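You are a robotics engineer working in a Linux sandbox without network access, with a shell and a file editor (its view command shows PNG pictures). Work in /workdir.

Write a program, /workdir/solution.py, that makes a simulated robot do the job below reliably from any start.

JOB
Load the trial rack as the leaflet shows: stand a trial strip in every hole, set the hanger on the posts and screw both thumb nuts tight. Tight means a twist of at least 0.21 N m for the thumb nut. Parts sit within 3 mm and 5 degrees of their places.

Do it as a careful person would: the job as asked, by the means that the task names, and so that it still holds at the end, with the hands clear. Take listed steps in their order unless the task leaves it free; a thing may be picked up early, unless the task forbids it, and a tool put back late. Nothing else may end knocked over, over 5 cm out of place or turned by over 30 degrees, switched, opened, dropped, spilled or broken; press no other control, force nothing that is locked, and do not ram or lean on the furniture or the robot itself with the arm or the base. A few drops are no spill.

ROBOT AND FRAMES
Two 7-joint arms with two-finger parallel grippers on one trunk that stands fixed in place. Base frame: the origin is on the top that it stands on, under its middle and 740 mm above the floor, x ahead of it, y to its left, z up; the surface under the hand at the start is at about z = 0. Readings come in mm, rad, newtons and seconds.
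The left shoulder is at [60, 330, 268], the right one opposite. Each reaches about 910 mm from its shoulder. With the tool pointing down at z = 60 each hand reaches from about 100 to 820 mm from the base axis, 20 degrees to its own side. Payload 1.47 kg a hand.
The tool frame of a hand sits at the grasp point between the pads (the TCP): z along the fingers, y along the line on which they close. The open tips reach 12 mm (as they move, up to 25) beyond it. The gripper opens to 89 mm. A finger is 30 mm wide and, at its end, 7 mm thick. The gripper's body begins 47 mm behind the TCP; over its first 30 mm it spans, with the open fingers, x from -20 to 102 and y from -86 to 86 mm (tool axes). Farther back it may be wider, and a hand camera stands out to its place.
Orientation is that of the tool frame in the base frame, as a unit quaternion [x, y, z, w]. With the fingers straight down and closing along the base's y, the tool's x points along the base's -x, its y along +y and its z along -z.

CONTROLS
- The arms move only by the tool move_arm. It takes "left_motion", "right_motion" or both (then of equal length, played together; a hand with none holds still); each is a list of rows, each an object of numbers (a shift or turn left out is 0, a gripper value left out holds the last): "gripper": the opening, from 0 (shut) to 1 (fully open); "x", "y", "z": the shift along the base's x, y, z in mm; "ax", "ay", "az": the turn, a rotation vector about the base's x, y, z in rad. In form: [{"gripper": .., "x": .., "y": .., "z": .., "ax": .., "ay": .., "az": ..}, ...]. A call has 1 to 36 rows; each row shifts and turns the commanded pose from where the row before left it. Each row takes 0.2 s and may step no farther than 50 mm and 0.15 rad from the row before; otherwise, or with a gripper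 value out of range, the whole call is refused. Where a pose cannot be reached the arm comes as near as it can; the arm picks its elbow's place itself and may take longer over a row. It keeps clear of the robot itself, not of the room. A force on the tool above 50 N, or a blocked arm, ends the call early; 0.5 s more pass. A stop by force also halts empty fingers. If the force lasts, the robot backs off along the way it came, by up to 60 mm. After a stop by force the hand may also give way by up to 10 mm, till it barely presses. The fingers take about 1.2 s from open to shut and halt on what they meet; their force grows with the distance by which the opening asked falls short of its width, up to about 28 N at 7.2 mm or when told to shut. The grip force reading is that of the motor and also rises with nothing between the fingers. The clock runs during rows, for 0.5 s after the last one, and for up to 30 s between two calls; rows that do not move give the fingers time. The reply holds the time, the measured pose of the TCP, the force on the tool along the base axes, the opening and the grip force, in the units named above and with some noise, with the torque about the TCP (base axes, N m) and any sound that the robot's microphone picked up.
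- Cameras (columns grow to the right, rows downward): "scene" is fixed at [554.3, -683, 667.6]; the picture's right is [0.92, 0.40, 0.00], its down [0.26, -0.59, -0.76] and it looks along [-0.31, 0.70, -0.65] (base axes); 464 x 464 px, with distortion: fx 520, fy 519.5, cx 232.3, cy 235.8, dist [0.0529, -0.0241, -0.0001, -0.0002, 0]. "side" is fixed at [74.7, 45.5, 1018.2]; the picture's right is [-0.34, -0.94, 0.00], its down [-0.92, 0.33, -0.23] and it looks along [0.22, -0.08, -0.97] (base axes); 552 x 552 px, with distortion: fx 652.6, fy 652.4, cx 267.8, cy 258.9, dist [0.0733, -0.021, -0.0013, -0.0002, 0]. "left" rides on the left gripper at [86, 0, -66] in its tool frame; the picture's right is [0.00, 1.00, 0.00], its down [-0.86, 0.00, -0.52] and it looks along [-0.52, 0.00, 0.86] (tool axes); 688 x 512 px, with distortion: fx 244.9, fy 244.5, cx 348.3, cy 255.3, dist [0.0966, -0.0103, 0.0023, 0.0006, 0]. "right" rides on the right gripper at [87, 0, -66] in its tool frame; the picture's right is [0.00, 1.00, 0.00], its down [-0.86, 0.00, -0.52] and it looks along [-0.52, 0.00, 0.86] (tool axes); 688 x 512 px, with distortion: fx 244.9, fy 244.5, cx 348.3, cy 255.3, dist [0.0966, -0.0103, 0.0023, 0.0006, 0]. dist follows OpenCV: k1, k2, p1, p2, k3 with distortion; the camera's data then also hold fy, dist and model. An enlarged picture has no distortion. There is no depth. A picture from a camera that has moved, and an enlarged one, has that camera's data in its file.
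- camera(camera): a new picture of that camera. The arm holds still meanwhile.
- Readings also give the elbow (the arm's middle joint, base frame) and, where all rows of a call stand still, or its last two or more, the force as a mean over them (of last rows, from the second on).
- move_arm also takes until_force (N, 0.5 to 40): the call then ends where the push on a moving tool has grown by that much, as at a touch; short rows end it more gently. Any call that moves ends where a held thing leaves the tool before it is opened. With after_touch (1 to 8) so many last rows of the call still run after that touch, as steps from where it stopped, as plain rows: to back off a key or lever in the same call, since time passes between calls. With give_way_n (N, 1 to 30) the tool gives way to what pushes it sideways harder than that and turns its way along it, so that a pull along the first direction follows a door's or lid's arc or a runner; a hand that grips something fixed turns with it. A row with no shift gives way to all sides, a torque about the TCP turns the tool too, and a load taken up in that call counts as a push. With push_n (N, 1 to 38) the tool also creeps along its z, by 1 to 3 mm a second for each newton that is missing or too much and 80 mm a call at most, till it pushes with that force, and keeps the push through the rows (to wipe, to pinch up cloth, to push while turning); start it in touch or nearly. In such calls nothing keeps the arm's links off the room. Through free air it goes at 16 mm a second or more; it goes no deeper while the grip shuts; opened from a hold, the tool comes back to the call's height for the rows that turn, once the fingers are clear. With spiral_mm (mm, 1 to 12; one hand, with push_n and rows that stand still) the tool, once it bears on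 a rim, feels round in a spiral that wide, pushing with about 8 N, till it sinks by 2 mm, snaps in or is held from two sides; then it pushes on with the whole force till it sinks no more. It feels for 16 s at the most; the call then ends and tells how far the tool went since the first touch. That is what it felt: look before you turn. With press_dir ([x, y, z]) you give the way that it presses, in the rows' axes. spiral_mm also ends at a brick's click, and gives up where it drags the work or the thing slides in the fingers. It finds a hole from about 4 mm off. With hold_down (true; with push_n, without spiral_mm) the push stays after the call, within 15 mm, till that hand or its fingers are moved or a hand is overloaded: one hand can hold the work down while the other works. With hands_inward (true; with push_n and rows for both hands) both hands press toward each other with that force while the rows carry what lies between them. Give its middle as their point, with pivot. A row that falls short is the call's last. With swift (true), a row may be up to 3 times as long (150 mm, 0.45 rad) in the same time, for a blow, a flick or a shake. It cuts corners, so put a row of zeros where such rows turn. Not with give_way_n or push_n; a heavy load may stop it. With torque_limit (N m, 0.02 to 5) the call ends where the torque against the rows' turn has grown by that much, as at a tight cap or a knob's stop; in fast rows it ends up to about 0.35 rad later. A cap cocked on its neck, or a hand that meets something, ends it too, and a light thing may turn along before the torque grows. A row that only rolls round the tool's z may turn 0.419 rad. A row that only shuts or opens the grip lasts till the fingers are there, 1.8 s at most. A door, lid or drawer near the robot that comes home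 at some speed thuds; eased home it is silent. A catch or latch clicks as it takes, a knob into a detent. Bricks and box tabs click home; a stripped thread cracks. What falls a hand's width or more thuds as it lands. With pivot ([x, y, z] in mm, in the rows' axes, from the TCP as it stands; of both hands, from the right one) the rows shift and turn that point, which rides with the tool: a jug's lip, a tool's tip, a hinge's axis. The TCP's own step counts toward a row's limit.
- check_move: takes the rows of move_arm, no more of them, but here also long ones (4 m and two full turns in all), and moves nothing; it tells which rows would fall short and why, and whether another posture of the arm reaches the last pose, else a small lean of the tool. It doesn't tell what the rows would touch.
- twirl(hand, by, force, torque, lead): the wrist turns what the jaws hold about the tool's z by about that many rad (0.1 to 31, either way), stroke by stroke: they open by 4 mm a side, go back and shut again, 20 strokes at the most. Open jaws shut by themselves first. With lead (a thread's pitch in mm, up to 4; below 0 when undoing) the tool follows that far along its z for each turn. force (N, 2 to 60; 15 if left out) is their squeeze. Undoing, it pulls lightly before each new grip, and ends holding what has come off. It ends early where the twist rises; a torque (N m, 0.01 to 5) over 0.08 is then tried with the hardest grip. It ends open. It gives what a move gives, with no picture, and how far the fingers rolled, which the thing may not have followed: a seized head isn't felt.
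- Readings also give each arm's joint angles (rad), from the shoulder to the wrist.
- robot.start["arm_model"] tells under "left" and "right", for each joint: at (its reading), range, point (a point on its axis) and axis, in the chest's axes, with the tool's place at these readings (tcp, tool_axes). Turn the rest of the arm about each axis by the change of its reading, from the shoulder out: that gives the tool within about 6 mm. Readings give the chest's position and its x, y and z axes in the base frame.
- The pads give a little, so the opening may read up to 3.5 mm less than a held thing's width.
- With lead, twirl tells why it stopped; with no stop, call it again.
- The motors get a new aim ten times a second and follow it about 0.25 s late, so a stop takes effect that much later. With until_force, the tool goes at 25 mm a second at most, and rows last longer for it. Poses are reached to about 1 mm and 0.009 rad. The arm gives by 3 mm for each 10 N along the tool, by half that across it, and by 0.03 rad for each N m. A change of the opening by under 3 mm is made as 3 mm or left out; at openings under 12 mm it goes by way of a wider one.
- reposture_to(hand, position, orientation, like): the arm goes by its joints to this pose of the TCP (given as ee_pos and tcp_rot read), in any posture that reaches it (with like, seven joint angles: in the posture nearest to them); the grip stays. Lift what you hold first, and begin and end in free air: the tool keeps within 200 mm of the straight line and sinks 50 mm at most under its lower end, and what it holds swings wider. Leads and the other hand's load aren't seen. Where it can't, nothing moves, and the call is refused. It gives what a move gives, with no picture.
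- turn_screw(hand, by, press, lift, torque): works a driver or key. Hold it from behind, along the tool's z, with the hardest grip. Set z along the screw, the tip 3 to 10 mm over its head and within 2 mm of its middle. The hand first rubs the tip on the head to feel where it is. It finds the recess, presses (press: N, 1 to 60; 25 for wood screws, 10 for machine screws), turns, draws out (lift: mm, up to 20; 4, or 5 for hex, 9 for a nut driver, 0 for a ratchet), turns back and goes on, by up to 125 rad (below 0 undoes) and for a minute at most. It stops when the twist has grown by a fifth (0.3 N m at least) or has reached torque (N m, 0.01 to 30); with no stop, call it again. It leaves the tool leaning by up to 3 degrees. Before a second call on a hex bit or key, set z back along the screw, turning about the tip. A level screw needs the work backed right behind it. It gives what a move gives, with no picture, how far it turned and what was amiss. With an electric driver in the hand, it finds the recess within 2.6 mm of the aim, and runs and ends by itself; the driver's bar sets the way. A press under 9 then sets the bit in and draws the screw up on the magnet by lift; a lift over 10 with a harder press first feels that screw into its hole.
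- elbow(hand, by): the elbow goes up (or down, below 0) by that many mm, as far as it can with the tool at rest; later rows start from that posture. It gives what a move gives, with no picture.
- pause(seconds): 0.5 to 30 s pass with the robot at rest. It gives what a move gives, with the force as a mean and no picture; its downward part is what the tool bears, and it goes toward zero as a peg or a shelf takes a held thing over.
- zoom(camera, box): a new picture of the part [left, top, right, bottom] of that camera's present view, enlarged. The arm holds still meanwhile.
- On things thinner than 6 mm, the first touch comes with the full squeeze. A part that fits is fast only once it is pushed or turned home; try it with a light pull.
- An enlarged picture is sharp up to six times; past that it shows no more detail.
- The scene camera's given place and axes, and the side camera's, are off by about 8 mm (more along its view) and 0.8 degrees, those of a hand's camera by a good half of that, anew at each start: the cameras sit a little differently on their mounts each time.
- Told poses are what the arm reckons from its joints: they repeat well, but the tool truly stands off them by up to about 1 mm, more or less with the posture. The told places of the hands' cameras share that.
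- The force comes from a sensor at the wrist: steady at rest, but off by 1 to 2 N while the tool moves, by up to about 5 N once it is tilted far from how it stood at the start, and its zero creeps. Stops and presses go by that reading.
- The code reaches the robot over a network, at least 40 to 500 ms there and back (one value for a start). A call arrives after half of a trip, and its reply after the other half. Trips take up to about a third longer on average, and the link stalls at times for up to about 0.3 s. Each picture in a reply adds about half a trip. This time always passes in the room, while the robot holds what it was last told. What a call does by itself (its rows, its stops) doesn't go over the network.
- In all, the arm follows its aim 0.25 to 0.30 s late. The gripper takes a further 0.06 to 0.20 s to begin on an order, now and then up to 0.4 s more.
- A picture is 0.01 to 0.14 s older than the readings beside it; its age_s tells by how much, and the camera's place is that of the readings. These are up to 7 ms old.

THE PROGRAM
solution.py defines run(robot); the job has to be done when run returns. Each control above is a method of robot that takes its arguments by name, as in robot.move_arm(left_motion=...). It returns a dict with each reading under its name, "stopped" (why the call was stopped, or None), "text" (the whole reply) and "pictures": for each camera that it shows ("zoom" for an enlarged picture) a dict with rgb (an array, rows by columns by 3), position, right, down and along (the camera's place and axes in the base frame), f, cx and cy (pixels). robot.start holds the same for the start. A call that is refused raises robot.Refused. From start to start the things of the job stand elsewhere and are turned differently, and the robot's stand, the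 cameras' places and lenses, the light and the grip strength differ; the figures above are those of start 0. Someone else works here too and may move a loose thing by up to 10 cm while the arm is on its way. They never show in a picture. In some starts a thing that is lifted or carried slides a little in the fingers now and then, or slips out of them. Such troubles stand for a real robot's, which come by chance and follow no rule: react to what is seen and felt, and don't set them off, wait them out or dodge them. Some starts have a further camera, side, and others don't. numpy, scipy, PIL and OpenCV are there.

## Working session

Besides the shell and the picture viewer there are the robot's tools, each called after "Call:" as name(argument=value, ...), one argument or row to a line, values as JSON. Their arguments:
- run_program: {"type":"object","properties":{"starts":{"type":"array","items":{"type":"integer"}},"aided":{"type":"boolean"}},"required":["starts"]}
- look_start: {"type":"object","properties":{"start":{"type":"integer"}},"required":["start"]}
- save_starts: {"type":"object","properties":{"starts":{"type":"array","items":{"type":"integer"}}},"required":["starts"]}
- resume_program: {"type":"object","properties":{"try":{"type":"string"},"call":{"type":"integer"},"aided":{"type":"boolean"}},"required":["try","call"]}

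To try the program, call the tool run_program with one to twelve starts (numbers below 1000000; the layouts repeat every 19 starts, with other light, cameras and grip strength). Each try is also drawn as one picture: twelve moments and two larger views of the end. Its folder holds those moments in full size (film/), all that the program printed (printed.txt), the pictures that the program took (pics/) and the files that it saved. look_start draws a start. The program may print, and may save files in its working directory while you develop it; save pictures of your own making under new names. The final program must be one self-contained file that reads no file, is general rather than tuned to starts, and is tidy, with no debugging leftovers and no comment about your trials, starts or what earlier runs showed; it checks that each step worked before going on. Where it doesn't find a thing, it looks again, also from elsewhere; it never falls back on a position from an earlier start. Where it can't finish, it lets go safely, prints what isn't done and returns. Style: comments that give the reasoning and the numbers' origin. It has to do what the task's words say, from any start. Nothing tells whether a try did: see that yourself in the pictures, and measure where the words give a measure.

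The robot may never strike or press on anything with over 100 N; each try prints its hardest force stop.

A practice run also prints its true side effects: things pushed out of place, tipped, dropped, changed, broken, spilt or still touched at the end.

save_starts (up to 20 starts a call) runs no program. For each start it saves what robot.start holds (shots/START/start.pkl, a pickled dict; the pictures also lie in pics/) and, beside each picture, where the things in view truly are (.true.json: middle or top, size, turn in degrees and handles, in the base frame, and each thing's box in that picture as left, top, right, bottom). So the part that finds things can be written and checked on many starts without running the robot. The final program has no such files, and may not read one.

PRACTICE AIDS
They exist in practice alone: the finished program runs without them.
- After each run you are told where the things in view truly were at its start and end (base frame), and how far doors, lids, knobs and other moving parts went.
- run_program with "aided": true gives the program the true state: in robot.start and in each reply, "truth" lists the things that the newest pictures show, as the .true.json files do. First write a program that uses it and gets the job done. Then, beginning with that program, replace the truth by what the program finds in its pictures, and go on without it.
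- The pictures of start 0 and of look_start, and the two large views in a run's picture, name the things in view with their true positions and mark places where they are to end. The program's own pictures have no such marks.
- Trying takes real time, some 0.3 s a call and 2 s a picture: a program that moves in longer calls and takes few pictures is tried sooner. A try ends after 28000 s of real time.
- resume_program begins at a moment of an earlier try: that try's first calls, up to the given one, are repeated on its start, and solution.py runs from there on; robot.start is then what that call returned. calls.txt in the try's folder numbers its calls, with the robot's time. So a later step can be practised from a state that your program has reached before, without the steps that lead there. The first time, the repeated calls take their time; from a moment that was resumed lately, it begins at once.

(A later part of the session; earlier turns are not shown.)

```bash
cd /workdir/src; wc -l *.py; cat mk.sh; cat core.py
```

```text
  155 arm.py
    6 b1.py
   41 b2.py
   11 b3.py
   36 b4.py
   13 b5.py
   15 b6.py
   12 c1.py
    8 c2.py
    8 c3.py
   12 c4.py
    8 c5.py
   30 c6.py
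   16 c7.py
  110 core.py
   62 dev.py
   30 ds.py
    4 ed.py
   20 g1.py
  572 job.py
   13 seats.py
   27 seats2.py
   59 shp.py
   13 slides.py
   41 t1.py
   12 t2.py
   17 t3.py
   19 t4.py
   17 t5.py
    9 t6.py
   16 t7.py
  157 vis.py
 1569 total
#!/bin/bash
# mk.sh [test file]: assemble solution.py with the development wrapper
cd /workdir/src; cat core.py vis.py shp.py arm.py job.py dev.py $1 > ../solution.py; python3 -m pyflakes ../solution.py 2>/dev/null | grep -i undefined; python3 -c "exec(open('../solution.py').read())"
from collections import namedtuple
from contextlib import suppress
from dataclasses import dataclass
from itertools import product

import cv2
import numpy as np
from scipy.optimize import least_squares
from scipy.spatial.transform import Rotation as Rot

UP = np.array([0.0, 0.0, 1.0])
FULL_OPENING = 88.8
TIP = 25.0            # nearly shut fingertips reach this far beyond the TCP
UPRIGHT = (0.0, 0.0)  # no lean


class Retry(Exception):
    """A step went wrong in a way that a fresh attempt may mend."""


class GiveUp(Exception):
    """The job cannot be finished."""


def wrap(degrees):
    return (degrees + 180.0) % 360.0 - 180.0


def heading(vector):
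    return float(np.degrees(np.arctan2(vector[1], vector[0])))


def about_z(degrees):
    return Rot.from_euler("z", degrees, degrees=True)


def apart(a, b):
    """Distance seen from above."""
    return float(np.hypot(a[0] - b[0], a[1] - b[1]))


class Pose:
    """A rigid frame; calling it maps points of that frame to the parent frame."""

    def __init__(self, at, rot=Rot.identity()):
        self.at = np.array(at, float)
        self.rot = rot
        self.axes = rot.as_matrix().T

    def __call__(self, points):
        return np.asarray(points, float) @ self.axes + self.at

    def __mul__(self, other):
        return Pose(self(other.at), self.rot * other.rot)

    def local(self, points):
        return (np.asarray(points, float) - self.at) @ self.axes.T

    def inverse(self):
        return Pose(self.local([0, 0, 0]), self.rot.inv())

    def moved(self, shift):
        return Pose(self.at + shift, self.rot)

    def at_height(self, z):
        return Pose([self.at[0], self.at[1], z], self.rot)

    @property
    def yaw(self):
        return heading(self.axes[0])


FINGERS_DOWN = Rot.from_quat([1, 0, 0, 0])  # camera side toward +x


def tool_pose(at, facing, lean=UPRIGHT):
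    """Fingers down, camera side toward the heading `facing`, then leaned by a level
    rotation vector (degrees)."""
    return Pose(at, Rot.from_rotvec([*lean, 0], degrees=True) * about_z(facing) * FINGERS_DOWN)


def facing_and_lean(pose):
    """The inverse of tool_pose."""
    axis = np.cross(-UP, pose.axes[2])
    sine = np.linalg.norm(axis)
    lean = axis * np.arctan2(sine, -pose.axes[2, 2]) / max(sine, 1e-9)
    return heading(Rot.from_rotvec(-lean).apply(pose.axes[0])), np.degrees(lean[:2])


class View:
    """An enlarged (so undistorted) picture with its camera's corrected pose."""

    def __init__(self, picture, mount):
        self.rgb = cv2.GaussianBlur(picture["rgb"].astype(np.float32), (0, 0), 0.7)
        self.lens = np.array([[picture["f"], 0, picture["cx"]],
                              [0, picture["f"], picture["cy"]], [0, 0, 1]])
        self.told = camera_pose(picture)
        self.pose = self.told * mount

    def sample(self, tint, points):
        """The tint at a 2-D array of points in space; NaN outside the picture."""
        rays = self.pose.local(points) @ self.lens.T
        pixels = rays[..., :2] / np.maximum(rays[..., 2:], 1.0)
        return cv2.remap(tint(self.rgb), pixels.astype(np.float32), None, cv2.INTER_LINEAR,
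                         borderValue=np.nan)


def camera_pose(picture):
    axes = np.array([picture["right"], picture["down"], picture["along"]])
    return Pose(picture["position"], Rot.from_matrix(axes.T))
```

```bash
cd /workdir/src; cat vis.py
```

```text
# Tints are differences of log colour: a camera's gain and cast only add a constant to them,
# so a part's contrast with what lies round it is the same in any light, glare included.
def purple(rgb):
    return np.log(rgb + 8) @ np.float32([0.5, -1, 0.5])


def blue(rgb):
    return np.log(rgb + 8) @ np.float32([0, -1, 1])


def yellow(rgb):
    return np.log(rgb + 8) @ np.float32([0.5, 0.5, -1])


def colour(rgb):
    return rgb / np.median(rgb[::4, ::4])


def dark(rgb):
    return -colour(rgb).mean(axis=2)


def ring(radius, count):
    angles = np.arange(count) * 2 * np.pi / count
    return radius * np.c_[np.cos(angles), np.sin(angles), np.zeros(count)]


def circle(centre, radius, count, sense=1):
    """Outline samples: rows of a point and the direction in which the tint falls there."""
    return np.c_[centre + ring(radius, count), ring(sense, count)]


def two_sides(axis, half, positions, sense=1):
    """Outline samples of the two straight edges at +-half on that axis."""
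    out, along = np.eye(3)[axis], np.eye(3)[1 - axis]
    return np.array([np.r_[side * half * out + position * along, side * sense * out]
                     for side in (1, -1) for position in positions])


def nudge(values):
    return Pose(values[:3], Rot.from_rotvec(values[3:], degrees=True))


@dataclass(eq=False)
class Shape:
    """A flat face of a part, in a frame at its middle with z out of the face."""

    name: str
    outline: np.ndarray
    reaches: tuple           # how far the successive rounds of a fit look for an edge
    slack: tuple = (0, 0)    # how far the outline is slid about before those rounds
    thickness: float = 0.0
    tint: object = None
    probes: list = ()        # pairs of patches: the first has more of the tint than the second,
    contrast: float = 0.0    # by this much at least
    patch: tuple = (3, 3)
    turns: tuple = (0,)      # at which the probes are tried
    grain: float = 1.0       # step of that search

    def spot(self, view, plane, radius):
        """Rough poses of the face in that plane, within `radius` of its origin; the clearest
        first."""
        image = self.tint(view.rgb)
        blank = float(np.median(image))
        probes = np.round(np.array(self.probes)[..., :2] / self.grain).astype(int)
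        margin, half = np.abs(probes).max(), int(radius / self.grain)
        size = 2 * (half + margin) + 1
        found = []
        for turn in self.turns:
            frame = plane * Pose([0, 0, 0], about_z(turn))
            seen = view.pose.inverse() * frame
            corner = seen(np.array([1, 1, 0]) * -(half + margin) * self.grain)
            above = cv2.warpPerspective(
                image, view.lens @ np.c_[seen.axes[:2].T * self.grain, corner], (size, size),
                flags=cv2.INTER_LINEAR | cv2.WARP_INVERSE_MAP, borderValue=blank)
            above = cv2.blur(above, [int(side / self.grain) // 2 * 2 + 1 for side in self.patch])
            patches = [[above[margin + y:size - margin + y, margin + x:size - margin + x]
                        for x, y in pair] for pair in probes]
            contrasts = np.array([inside - outside for inside, outside in patches])
            score = (contrasts.min(0) > self.contrast) / np.mean(contrasts.clip(0.01) ** -2, axis=0)
            peaks = (score > 0) & (score == cv2.dilate(score, np.ones((9, 9))))
            for row, column in np.argwhere(peaks):
                at = frame(np.array([column - half, row - half, 0]) * self.grain)
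                found.append((score[row, column], Pose(at, frame.rot)))
        extent = np.abs(self.outline[:, :2]).max(0) + 3
        poses = []
        for _, pose in sorted(found, key=lambda item: -item[0]):
            if all((np.abs(other.local(pose.at)[:2]) > extent).any() for other in poses):
                poses.append(pose)
        return [pose for pose in poses if np.linalg.norm(pose.at - plane.at) <= radius]

    def edges(self, view, pose, reach):
        """The outline points that have an edge within reach, each with the normal (camera
        axes) of the plane of sight through that edge. Far from the edge, only the tint tells
        it from others; close to it, the plain step in colour is sharper."""
        outline, falls = self.outline[:, :3].copy(), pose.rot.apply(self.outline[:, 3:])
        if reach > 1:  # a side that faces the camera has the tint too
            outline[np.sum(falls * (view.pose.at - pose(outline)), axis=1) > 0, 2] = -self.thickness
        points = pose(outline)
        offsets = np.arange(-10 * reach - 12, 10 * reach + 13) / 10
        profiles = view.sample(self.tint if reach > 1 else colour,
                               points[:, None] + offsets[:, None] * falls[:, None])
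        windows = np.lib.stride_tricks.sliding_window_view(profiles, 25, axis=1)
        drops = np.nan_to_num(windows[..., :12].mean(-1) - windows[..., 13:].mean(-1))
        if drops.ndim == 3:
            drops = np.linalg.norm(drops, axis=2)
        best, drop = drops.argmax(1), drops.max(1)
        clear = ((drop > max(0.03, 0.25 * np.quantile(drop, 0.8)))
                 & (best > 0) & (best < drops.shape[1] - 1))
        sights = points + offsets[best + 12, None] * falls - view.pose.at
        normals = np.cross(sights, np.cross(falls, pose.axes[2])) @ view.pose.axes.T
        normals /= np.linalg.norm(normals, axis=1, keepdims=True)
        return outline[clear], normals[clear]

    def slide(self, view, pose):
        """The pose, shifted in its plane to where the outline meets the most steps in colour."""
        grid = np.meshgrid(*(np.arange(-slack, slack + 0.1, 0.5) for slack in self.slack), 0)
        shifts = np.stack(grid, axis=-1).reshape(-1, 1, 3)
        points, falls = shifts + self.outline[:, :3], 0.7 * self.outline[:, 3:]
        steps = view.sample(colour, pose(points + falls)) - view.sample(colour, pose(points - falls))
        scores = np.nansum(np.sqrt(np.linalg.norm(steps, axis=2)), axis=1)
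        return pose * Pose(shifts[scores.argmax(), 0])

    def fit(self, view, guess, doubt):
        """The pose that brings the outline onto its edges, and the share of the outline that
        then lies within 0.6 mm of one. `doubt` tells how far off the guess may be, along (mm)
        and about (degrees) its own axes."""
        def pose(step):
            return guess * nudge((scaled + step) * doubt)

        def residuals(step):
            misses = edge_misses(view.pose, pose(step), edges)
            return np.r_[soften(misses, reach / 4), 0.3 * (scaled + step)]

        guess, scaled = self.slide(view, guess), np.zeros(6)
        for reach in self.reaches:
            edges = self.edges(view, pose(0), reach)
            scaled = scaled + least_squares(residuals, np.zeros(6)).x
        close = np.abs(edge_misses(view.pose, pose(0), edges)) < 0.6
        return pose(0), close.sum() / len(self.outline)

    def fit_lower(self, view, highest, doubt):
        """The best fit of a face that may lie up to about 12 mm below the given pose."""
        return max((self.fit(view, highest.moved(-sag * UP), doubt) for sag in (0, 3, 6, 9, 12)),
                   key=lambda result: result[1])


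def edge_misses(camera, pose, edges):
    points, normals = edges
    return np.sum(camera.local(pose(points)) * normals, axis=1)


def soften(misses, scale):
    """Residuals whose squares give Cauchy's loss, so that stray edges count for little."""
    return np.sign(misses) * scale * np.sqrt(np.log1p((misses / scale) ** 2))
```

```bash
cd /workdir/src; cat shp.py
```

```text
# Sizes in mm, measured in pictures of the kit and by touch. The rack's frame lies in the middle
# of its top plate, with x toward the row of six holes, which the leaflet fills first.
PLATE_Z = 60.0
HOLES = np.array([[11, 22 * (i - 2.5), 0] for i in range(6)]
                 + [[-11, 22 * (3 - i), 0] for i in range(7)])
SHOULDER_Z, STUD_Z, POST_Y = 112.0, 130.0, 93.0
STRIP_DEPTH = 45.0  # a seated strip reaches this far below the top plate
HOOK_HEIGHT = 129.0  # above the hanger's plate

# The least contrasts are about a third to a half of what the parts show.
RACK = Shape(
    "rack", np.vstack([circle(hole, 3.2, 16) for hole in HOLES]), (2, 1, 1),
    tint=dark, contrast=0.12, turns=np.arange(-30, 30, 1.5),
    probes=[(hole, hole + [0, y, 0]) for hole in HOLES for y in (-11, 11)])
STRIP = Shape(
    "strip", np.vstack([two_sides(1, 2.3, np.arange(-40, 41, 4)),
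                        two_sides(0, 44.9, np.linspace(-1.2, 1.2, 7))]), (6, 3, 2),
    tint=purple, contrast=0.035, patch=(21, 3), turns=np.arange(0, 180, 3),
    probes=[((x, 0), (x, y)) for x in (-34, -11, 11, 34) for y in (-7, 7)]
    + [((34, 0), (57, 0)), ((-34, 0), (-57, 0))])
HANGER = Shape(
    "hanger", np.vstack([two_sides(1, 24, np.arange(-100, 101, 8)),
                         two_sides(0, 105, np.arange(-20, 21, 4)),
                         circle([POST_Y, 0, 0], 3.75, 16, -1),
                         circle([-POST_Y, 0, 0], 3.75, 16, -1)]), (6, 2, 1, 1),
    thickness=3, tint=blue, contrast=0.05, patch=(30, 10), turns=np.arange(0, 180, 3), grain=2,
    probes=[((x, y), outside) for x in (-87, 87) for y in (-16, 16)
            for outside in ((x, 2 * y), (1.4 * x, y))])
NUT = Shape(
    "nut", np.vstack([circle(0, 13.8, 36), circle(0, 3.2, 16, -1)]), (1, 1), slack=(7, 7),
    tint=yellow, contrast=0.35, patch=(5, 5), probes=list(zip(ring(10, 8), ring(22, 8))))
# A hanging strip, in a frame at the middle of the 18 mm that the pads hold.
HANGING = Shape(
    "strip", np.vstack([two_sides(1, 2.15, np.arange(60, 80, 2)),
                        [[81, y, 0, 1, 0, 0] for y in np.linspace(-1.2, 1.2, 10)]]), (1, 1),
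    slack=(25, 4))
# A stud's silhouette, in a frame at its top with x away from the camera. Steel is yellower than
# the hanger behind it.
STUD = Shape(
    "stud", np.vstack([[[0, 2.9 * side, -z, 0, side, 0] for side in (1, -1) for z in range(2, 11)],
                       circle(0, 2.1, 48)[np.arange(-4, 5)]]), (4, 2, 2), tint=yellow)


def calibrate(views, racks):
    """The camera's offset on its mount, and the rack's pose, that explain all the views."""
    edges = [RACK.edges(view, rack, 1) for view, rack in zip(views, racks)]

    def unpack(x):
        return nudge(x[:6]), Pose([x[6], x[7], PLATE_Z], about_z(x[8]))

    def misses(x):
        mount, rack = unpack(x)
        parts = [soften(edge_misses(view.told * mount, rack, found), 1.0)
                 for view, found in zip(views, edges)]
        return np.concatenate(parts + [x[:3] / 2, x[3:6] * 5])

    return unpack(least_squares(misses, np.r_[np.zeros(6), racks[0].at[:2], racks[0].yaw]).x)
```

```bash
cd /workdir/src; cat arm.py
```

```text
class Arm:
    """One arm with its gripper and camera. Every move starts from the measured pose,
    which cancels the arm's slowly varying offset from its commanded pose."""

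    def __init__(self, robot, name, readings):
        self.robot, self.name, self.readings = robot, name, readings
        self.side = 1 if name == "left" else -1
        model = robot.start["arm_model"][name]
        self.shoulder = np.array([*model["point"][0][:2], 0.0])
        self.roll_sense = np.sign(-np.dot(model["axis"][6], model["tool_axes"][2]))
        self.lens = robot.start["pictures"][name]
        self.camera_in_tool = self.pose.inverse() * camera_pose(self.lens)
        self.mount = Pose([0, 0, 0])  # the camera's true pose in its told frame
        self.rack = None              # the rack's pose as this arm reckons it
        self.held = None              # the held part's pose in the tool frame
        self.shape = None             # what it is

    def read(self, what):
        return self.readings[f"{self.name}_{what}"]

    @property
    def pose(self):
        return Pose(self.read("ee_pos"), Rot.from_quat(self.read("tcp_rot")))

    @property
    def roll(self):
        """The last joint's angle: about 0 with the camera facing away from the shoulder."""
        return self.roll_sense * np.degrees(self.read("joint angles")[6])

    def bearing(self, point):
        return heading(np.asarray(point) - self.shoulder)

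    def plan(self, goals, opening=None, step=40.0, turn=0.14):
        """Rows through the goal poses. The hand goes round the shoulder rather than past it,
        and rolls the way that avoids the wrist's stop, where the camera faces the shoulder."""
        def coordinates(pose, near):
            facing, lean = facing_and_lean(pose)
            return np.r_[self.bearing(pose.at), apart(pose.at, self.shoulder), pose.at[2],
                         near + wrap(facing - near), lean]

        def steps(begin, end, count):
            poses = [tool_pose(self.shoulder + about_z(c[0]).apply([c[1], 0, c[2]]), c[3], c[4:])
                     for c in np.linspace(begin, end, count + 1)]
            return np.array([np.r_[b.at - a.at, (b.rot * a.rot.inv()).as_rotvec()]
                             for a, b in zip(poses, poses[1:])])

        rows, here = [], coordinates(self.pose, self.bearing(self.pose.at) + self.roll)
        for goal in goals:
            there = coordinates(goal, self.bearing(goal.at))
            tenths = np.linalg.norm(steps(here, there, 10).reshape(-1, 2, 3), axis=2)
            count = int(10 * np.max(tenths / [step, turn])) + 1
            rows += [dict(zip(("x", "y", "z", "ax", "ay", "az"), row.tolist()))
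                     for row in steps(here, there, count)]
            here = there
        if opening:
            rows[0]["gripper"] = opening / FULL_OPENING
        return rows

    def can_reach(self, *goals, opening=None):
        rows = self.plan(goals, opening, 100.0, 0.5)
        return "fall short" not in self.robot.check_move(**{f"{self.name}_motion": rows})["text"]

    def play(self, rows, **options):
        """Runs rows and tells whether they were stopped."""
        for first in range(0, len(rows), 36):
            motion = {f"{self.name}_motion": rows[first:first + 36]}
            self.readings.update(self.robot.move_arm(**motion, **options))
            stopped = self.readings["stopped"]
            if stopped and self.held:
                self.rest()
            self.check_hold()
            if stopped:
                return True
        return False

    def rest(self):
        self.readings.update(self.robot.pause(seconds=0.5))
        self.check_hold()

    def check_hold(self):
        if self.held and self.read("opening") < 1.0:
            self.held = None
            raise Retry(f"the part slipped out of the {self.name} hand")

    def move(self, *goals, opening=None):
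        stopped = self.play(self.plan(goals, opening))
        miss = goals[-1].inverse() * self.pose
        if stopped or np.linalg.norm(miss.at) > 6 or miss.rot.magnitude() > 0.07:
            raise Retry(f"the {self.name} hand did not arrive")

    def raise_elbow(self):
        """Rolling the hand swings the elbow sideways, toward mast or furniture."""
        across = about_z(self.bearing(self.pose.at)).apply([0, 1, 0])
        if abs(np.dot(self.read("elbow") - self.shoulder, across)) > 100:
            self.readings.update(self.robot.elbow(hand=self.name, by=200))

    def straighten(self):
        """Takes the posture with the elbow on top, which suits the parking place."""
        self.readings.update(self.robot.reposture_to(
            hand=self.name, position=self.read("ee_pos"), orientation=self.read("tcp_rot"),
            like=[0, -0.8, 0, 2.4, 0, 1.5, 1.4]))

    def feel(self, goal):
        """Moves along the fingers to the goal or to a touch; returns by how much it fell short."""
        self.play(self.plan([goal], step=5.0), until_force=5.0)
        return -goal.local(self.pose.at)[2]

    def sink(self, z, step):
        """Lowers the TCP gently to that height; tells whether a touch came first."""
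        depth = max(1, round(self.pose.at[2] - z))
        rows = [{"z": -min(step, left)} for left in range(depth, 0, -step)]
        return self.play(rows, until_force=3.0)

    def settle(self, point, place):
        """Brings a point of the tool over the place, sinking 1 mm with each correction to keep
        the joints' slack on one side. The arm takes its aims in whole millimetres and half
        degrees, so a step or two of lean makes up what a shift cannot."""
        leans = np.radians([[0], [0.5], [-0.5], [1], [-1]])
        for _ in range(3):
            self.rest()
            miss = (place - self.pose(point))[:2]
            if np.abs(miss).max() < 0.3:
                break
            shifts = miss - leans * point[2]
            best = np.argmin(np.abs(shifts - shifts.round()).clip(0.2) + np.abs(leans), axis=0)
            (x, y), (lean_x, lean_y) = shifts[best, [0, 1]].round(), leans[best, 0]
            self.play([{"x": x, "y": y, "z": -1.0, "ax": lean_y, "ay": -lean_x}])

    def grip(self, opening):
        """Opens to that width, or shuts for 0; returns the width that the fingers come to."""
        self.held = None
        self.play([{"gripper": opening / FULL_OPENING}])
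        return self.read("opening")

    def turn(self, degrees, pace, **options):
        """Rolls the upright hand, counter-clockwise from above, by `pace` rad a row."""
        count = int(abs(np.radians(degrees)) / pace) + 1
        return self.play([{"az": float(np.radians(degrees)) / count}] * count, **options)

    def look(self, point=None, radius=None):
        """A picture enlarged to a ball of that radius round the point, or the whole view."""
        self.rest()
        size = np.array(self.lens["rgb"].shape[1::-1], float)
        middle, half = size / 2, size / 2
        if point is not None:
            local = (self.pose * self.camera_in_tool * self.mount).local(point)
            slope = local[:2] / local[2]
            bulge = 1 + self.lens["dist"][0] * slope @ slope
            half = half * np.clip(self.lens["f"] * radius / local[2] / half[1], 1 / 6, 1)
            middle = np.array([self.lens["cx"], self.lens["cy"]]) + self.lens["f"] * bulge * slope
            middle = np.clip(middle, half, size - half)
        box = np.round(np.r_[middle - half, middle + half]).astype(int).tolist()
        return View(self.robot.zoom(camera=self.name, box=box)["pictures"]["zoom"], self.mount)
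```

```bash
cd /workdir/src; sed -n 1,300p job.py
```

```text
# top: height of the face when the part lies where expected. rise: TCP above that face in the
# grip. facings: of the camera, from the part's x. leans: the ways in which the hand may lean, from
# the camera's side. opening: before the grip. widths: the opening that shows a good grip.
# hover: TCP above the grip for the last look. size: radius of that look.
Grip = namedtuple("Grip", "top rise facings leans opening widths hover size")
GRIPS = {STRIP: Grip(10, 18, (0, 180), (0, 90, -90, 180), 15, (3.3, 6.5), 55, 65),
         HANGER: Grip(3, 85, (90, 270), (0, 180), 40, (14, 18), 85, 125),
         NUT: Grip(14, 13, range(0, 360, 20), (0,), 44, (24, 30), 55, 35)}


def block(x, y, z):
    """Points through a box that is given by its ranges."""
    axes = [np.linspace(low, high, int((high - low) / 20) + 2) for low, high in (x, y, z)]
    return np.stack(np.meshgrid(*axes), axis=-1).reshape(-1, 3)


def outside_box(points, half_x, half_y, top):
    return np.max(np.c_[np.abs(points[:, :2]) - [half_x, half_y], points[:, 2] - top], axis=1).min()


def hand_points(opening):
    """The hand in the tool frame: fingers, their links, body, camera, and the box opposite."""
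    finger = opening / 2 + 14
    return np.vstack([block((-15, 15), (-finger, finger), (-20, TIP)),
                      block((-18, 18), (-finger - 42, finger + 42), (-80, -25)),
                      block((-40, 40), (-45, 45), (-260, -50)),
                      block((40, 115), (-30, 30), (-100, -57)),
                      block((-70, -40), (-30, 30), (-160, -85))])


class Job:
    def __init__(self, robot):
        self.robot = robot
        readings = dict(robot.start)
        self.arms = [Arm(robot, name, readings) for name in ("left", "right")]
        self.rack = None
        self.hanger = None  # where it was last seen or put
        self.leads = {shape: [] for shape in GRIPS}  # rough poses of parts, yet to be checked
        self.strips_seen = []
        self.blocked = []   # grips on the way to which the hand met something
        self.source = None  # the tool's pose when it gripped the present part
        self.twists = {1: 0.0, -1: 0.0}  # the most that each nut has borne

    def other(self, arm):
        return self.arms[arm is self.arms[0]]

    def holder(self):
        return next((arm for arm in self.arms if arm.held), None)

    # ---- getting about

    def route(self, arm, goal):
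        """Out along the fingers, across and in, so that what hangs there clears posts and hook."""
        highest = max(STUD_Z, HOOK_HEIGHT + (self.hanger.at[2] if self.hanger else 0))
        hang = max(TIP, arm.held(arm.shape.outline[:, :3])[:, 2].max()) if arm.held else TIP
        safe = highest + hang + 25
        ends = [backed(pose, (pose.at[2] - safe) / pose.axes[2, 2]) for pose in (arm.pose, goal)
                if pose.at[2] < safe - 5 and pose.axes[2, 2] < -0.5]
        return [goal] if apart(arm.pose.at, goal.at) < 5 else ends + [goal]

    def travel(self, arm, goal, opening=None):
        arm.move(*self.route(arm, goal), opening=opening)
        arm.raise_elbow()

    def park(self, *arms):
        for arm in arms:
            home = tool_pose([290, arm.side * 420, 330], arm.side * 90)
            if np.linalg.norm(arm.pose.at - home.at) > 30:
                self.travel(arm, home)
                arm.straighten()

    def retire(self):
        """Parks what can be parked, the higher hand first."""
        for arm in sorted(self.arms, key=lambda arm: -arm.pose.at[2]):
            with suppress(Retry, self.robot.Refused):
                self.park(arm)

    def clearance(self, pose, shape):
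        """How far the hand stays from rack, hanger, mast and arm bases."""
        points = pose(hand_points(GRIPS[shape].opening))
        at_rack = self.rack.local(points)
        gaps = [outside_box(at_rack, 48, 125, 25 - PLATE_Z), outside_box(at_rack, 31, 105, 0),
                outside_box(at_rack, 24, 105, STUD_Z - PLATE_Z),
                outside_box(points, 55, 42, 115), outside_box(points, 20, 20, 1000)]
        gaps += [np.hypot(*(points - arm.shoulder)[:, :2].T).min() - 55 for arm in self.arms]
        if self.hanger and shape is not HANGER:
            at_hanger = self.hanger.local(points)
            gaps += [outside_box(at_hanger, 55, 8, 35), outside_box(at_hanger, 8, 21, HOOK_HEIGHT)]
        return min(gaps)

    def leaflet_clearance(self, pose, shape):
        """The same for the leaflet, a slope of 45 degrees that begins 125 to 195 mm beyond the
        rack, at its worst: 50 mm behind the part, or as close beside one that lies to the side."""
        x, y, z = self.rack.local(pose(hand_points(GRIPS[shape].opening))).T
        part_x, part_y, _ = self.rack.local(pose([0, 0, GRIPS[shape].rise]))
        above = (z + PLATE_Z - x + 125) / np.sqrt(2)
        gaps = [above + max(0, part_x + 50 - 125) / np.sqrt(2)] if part_x < 160 else []
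        if abs(part_y) > 130 or not gaps:
            gaps.append(np.maximum(above, np.sign(part_y) * (y - part_y) + 50))
        return np.min(gaps)

    # ---- finding things

    def overviews(self, lookouts):
        """Yields a whole picture from each lookout on either side, and the middle of the
        ground that it shows."""
        for arm in self.arms:
            self.park(self.other(arm))
            for x, y, z, facing in lookouts:
                pose = tool_pose([x, arm.side * y, z], arm.side * facing)
                self.travel(arm, pose, FULL_OPENING)
                yield arm, arm.look(), pose([-30, 0, z])

    def find_rack(self):
        """Finds the rack, calibrates both cameras on its holes and notes the parts in view."""
        self.park(*self.arms)
        views = []
        for lookouts in LOOKOUTS:
            views = list(self.overviews(lookouts))[::-1] + views
            for _, view, middle in views:
                for self.rack in RACK.spot(view, Pose(middle + PLATE_Z * UP), 250):
                    for arm in self.arms[::-1]:
                        self.calibrate(arm)
                    for shape in GRIPS:
                        self.note_leads(shape, views)
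                    return
        raise GiveUp("the rack was not found")

    def calibrate(self, arm):
        """Turning the hand shows the camera's offset; moving it about shows its slant."""
        self.park(self.other(arm))
        views, racks = [], []
        for facing, y, z in ((-90, 0, 190), (0, -70, 190), (0, 70, 190), (0, 0, 330),
                             (90, 0, 330), (90, -20, 190)):
            above = self.rack([0, arm.side * y, z - PLATE_Z])
            self.travel(arm, tool_pose(above, arm.side * facing), FULL_OPENING)
            view = arm.look(self.rack.at, 100)
            for rough in RACK.spot(view, Pose(self.rack.at), 35)[:1]:
                rack, share = RACK.fit(view, rough, (5, 5, 8, 1, 1, 2))
                if share > 0.6:
                    views.append(view)
                    racks.append(rack)
        if len(views) < 4:
            raise Retry("the rack's holes did not show clearly")
        arm.mount, arm.rack = calibrate(views, racks)
        self.rack = arm.rack

    def refind_rack(self, arm, view):
        """The rack has some play in its nest."""
        rack, share = RACK.fit(view, arm.rack, (1, 1, 0, 0, 0, 0.3))
        if share > 0.15:
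            arm.rack = rack

    def note_leads(self, shape, views):
        leads = self.leads[shape] = []
        for arm, view, middle in views:
            view.pose = view.told * arm.mount
            for rough in shape.spot(view, Pose(middle + GRIPS[shape].top * UP), 330):
                known = any(np.all(np.abs(lead.local(rough.at)[:2]) < [25, 14]) for lead in leads)
                if apart(rough.at, self.rack.at) < KIT_RADIUS and not known:
                    leads.append(rough)
        if shape is STRIP:  # tray by tray, freeing the far end first
            self.strips_seen += [lead.at for lead in leads]
            leads.sort(key=lambda lead: (lead.at[1] > 0, -lead.at[0]))
        else:
            leads.sort(key=lambda lead: apart(lead.at, self.rack.at))
        if shape is HANGER and leads:
            self.hanger = leads[0]

    def next_leads(self, shape):
        """Yields the noted leads, and new ones from ever more lookouts when they run out."""
        for lookouts in [()] + LOOKOUTS:
            if lookouts:
                self.note_leads(shape, self.overviews(lookouts))
            while self.leads[shape]:
                yield self.leads[shape].pop(0)

    def find_near(self, arm, shape, lead):
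        """The exact pose of the part nearest to the lead, from a new picture, or None."""
        view = arm.look(lead.at, GRIPS[shape].size + 60)
        found = shape.spot(view, Pose(lead.at), 120)
        for rough in sorted(found, key=lambda pose: apart(pose.at, lead.at)):
            pose, share = shape.fit(view, rough, (5, 5, 10, 0, 0, 3))
            if share > 0.65:
                return pose
        return None

    def find_hook(self, arm, hanger):
        """The hanger's pose with y toward the hook's open side. Seen along the plate, the
        black wire passes 10 mm beside the stem on one side, and on the other is the gap."""
        for end in sorted((140, -140), key=lambda x: apart(hanger([x, 0, 0]), (300, 0))):
            for turn in (0, 60, -60, 120, -120):
                camera = hanger([end, 0, 290])
                pose = tool_pose(camera, arm.bearing(camera) + turn) * Pose(-arm.camera_in_tool.at)
                if self.clearance(pose, HANGER) > 25 and arm.can_reach(pose):
                    back = arm.pose
                    arm.move(pose)
                    view = arm.look(hanger(92 * UP), 40)
                    arm.move(back)
                    probes = [[(0, side * y, z) for y, z in ((8, 90), (10, 92), (11, 93))]
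                              for side in (1, -1)]
                    gap, wire = view.sample(dark, hanger(probes)).mean(axis=1)
                    return hanger * Pose([0, 0, 0], about_z(180 if gap > wire else 0))
        return hanger

    def refind_held(self, arm, view, doubt):
        """A part settles a little as it is gripped, and may slide down while it is carried."""
        part, share = arm.shape.fit_lower(view, arm.pose * arm.held, doubt)
        if share < 0.45:
            raise Retry(f"the {arm.shape.name} did not show clearly in the hand")
        arm.held = arm.pose.inverse() * part

    # ---- picking up

    def choose_grip(self, shape, part):
        """The best arm and tool pose for gripping the part, or None. Upright if possible; close
        to the shoulder or the leaflet the hand has to lean away."""
        grip = GRIPS[shape]
        leans = [(0, 0), *product((10, 15, 20, 25, 30), grip.leans)]
        options = []
        for facing, (slant, way) in product(part.yaw + np.array(grip.facings), leans):
            lean = slant * about_z(facing + way).apply([0, 1, 0])[:2]
            pose = backed(tool_pose(part.at, facing, lean), grip.rise)
            gap = self.clearance(pose, shape)
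            if gap < 0 or any(apart(pose.at, old.at) < 10 and np.allclose(pose.axes, old.axes, atol=0.15)
                              for old in self.blocked):
                continue
            gap = min(gap, self.leaflet_clearance(pose, shape))
            cost = slant + np.interp(gap, (-40, 8, 25), (100, 6, 0))
            for arm in self.arms:
                roll = abs(wrap(facing - arm.bearing(pose.at)))
                radius = apart(backed(pose, 250).at, arm.shoulder)  # of the wrist
                if roll < 168 and 155 < radius < 750:
                    effort = (roll + abs(wrap(facing - arm.side * 90))) / 60
                    effort += np.interp(radius, (155, 200, 750), (55, 10, 37))
                    options.append((cost + effort, arm, pose))
        for _, arm, pose in sorted(options, key=lambda option: option[0])[:40]:
            if arm.can_reach(*self.route(arm, backed(pose, 170)), pose, opening=grip.opening):
                return arm, pose
        return None

    def pick_up(self, shape):
        """Finds such a part and grips it, unless one is in hand; returns the arm."""
        if self.holder():
            return self.holder()
        grip = GRIPS[shape]
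        for lead in self.next_leads(shape):
            self.park(*self.arms)
            choice = self.choose_grip(shape, lead)
            if choice:
                arm, pose = choice
                self.travel(arm, backed(pose, 170), grip.opening)
                part = self.find_near(arm, shape, lead)
                if part:
                    break
        else:
            raise GiveUp(f"no {shape.name} was found within reach")

        self.leads[shape].insert(0, part)
        if apart(part.at, lead.at) > 20 or abs(wrap(2 * (part.yaw - lead.yaw))) > 30:
            raise Retry(f"the {shape.name} is not where it was seen")
        if shape is HANGER:
            part = self.hanger = self.find_hook(arm, part)
        self.reach_in(arm, carried(pose, lead, part), grip.hover)
        part, share = shape.fit(arm.look(part.at, grip.size), part, (3, 3, 3, 0, 0, 2))
        if share < 0.6:
            raise Retry(f"the {shape.name} has moved")
        goal = carried(pose, lead, part)
        if shape is STRIP:
            goal = goal.moved(self.toward_row(part))
        arm.move(backed(goal, grip.hover - 5))
        self.reach_in(arm, goal, 0)
        if not grip.widths[0] < arm.grip(0) < grip.widths[1]:
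            arm.grip(grip.opening)
            self.blocked.append(goal)
            raise Retry(f"the {shape.name} was not gripped squarely")
        # The pads centre the part and square it up.
        arm.held = Pose(arm.pose.local(part.at) * [1, 0, 1], goal.rot.inv() * part.rot)
        arm.shape, self.source = shape, goal
        self.leads[shape].pop(0)
        return arm

    def toward_row(self, strip):
        """A tray's rails are 46 mm apart and a finger is 30 wide, so a strip that lies off centre
        is gripped nearer to the middle of its row."""
        offsets = self.rack.local(self.strips_seen)[:, 1] - self.rack.local(strip.at)[1]
        offset = np.median([0, *offsets[np.abs(offsets) < 14]])
        return 0.7 * offset * np.dot(self.rack.axes[1], strip.axes[0]) * strip.axes[0]

    def reach_in(self, arm, goal, short):
        """Goes gently to a grip, or to short of it. Fingertips may rest on the table there."""
        if arm.feel(backed(goal, short)) > 8:
            self.blocked.append(goal)
            raise Retry("the hand met something on its way to a part")

    def put_back(self):
        """Lets go of the part in hand, if any, where it was picked up."""
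        arm = self.holder()
```

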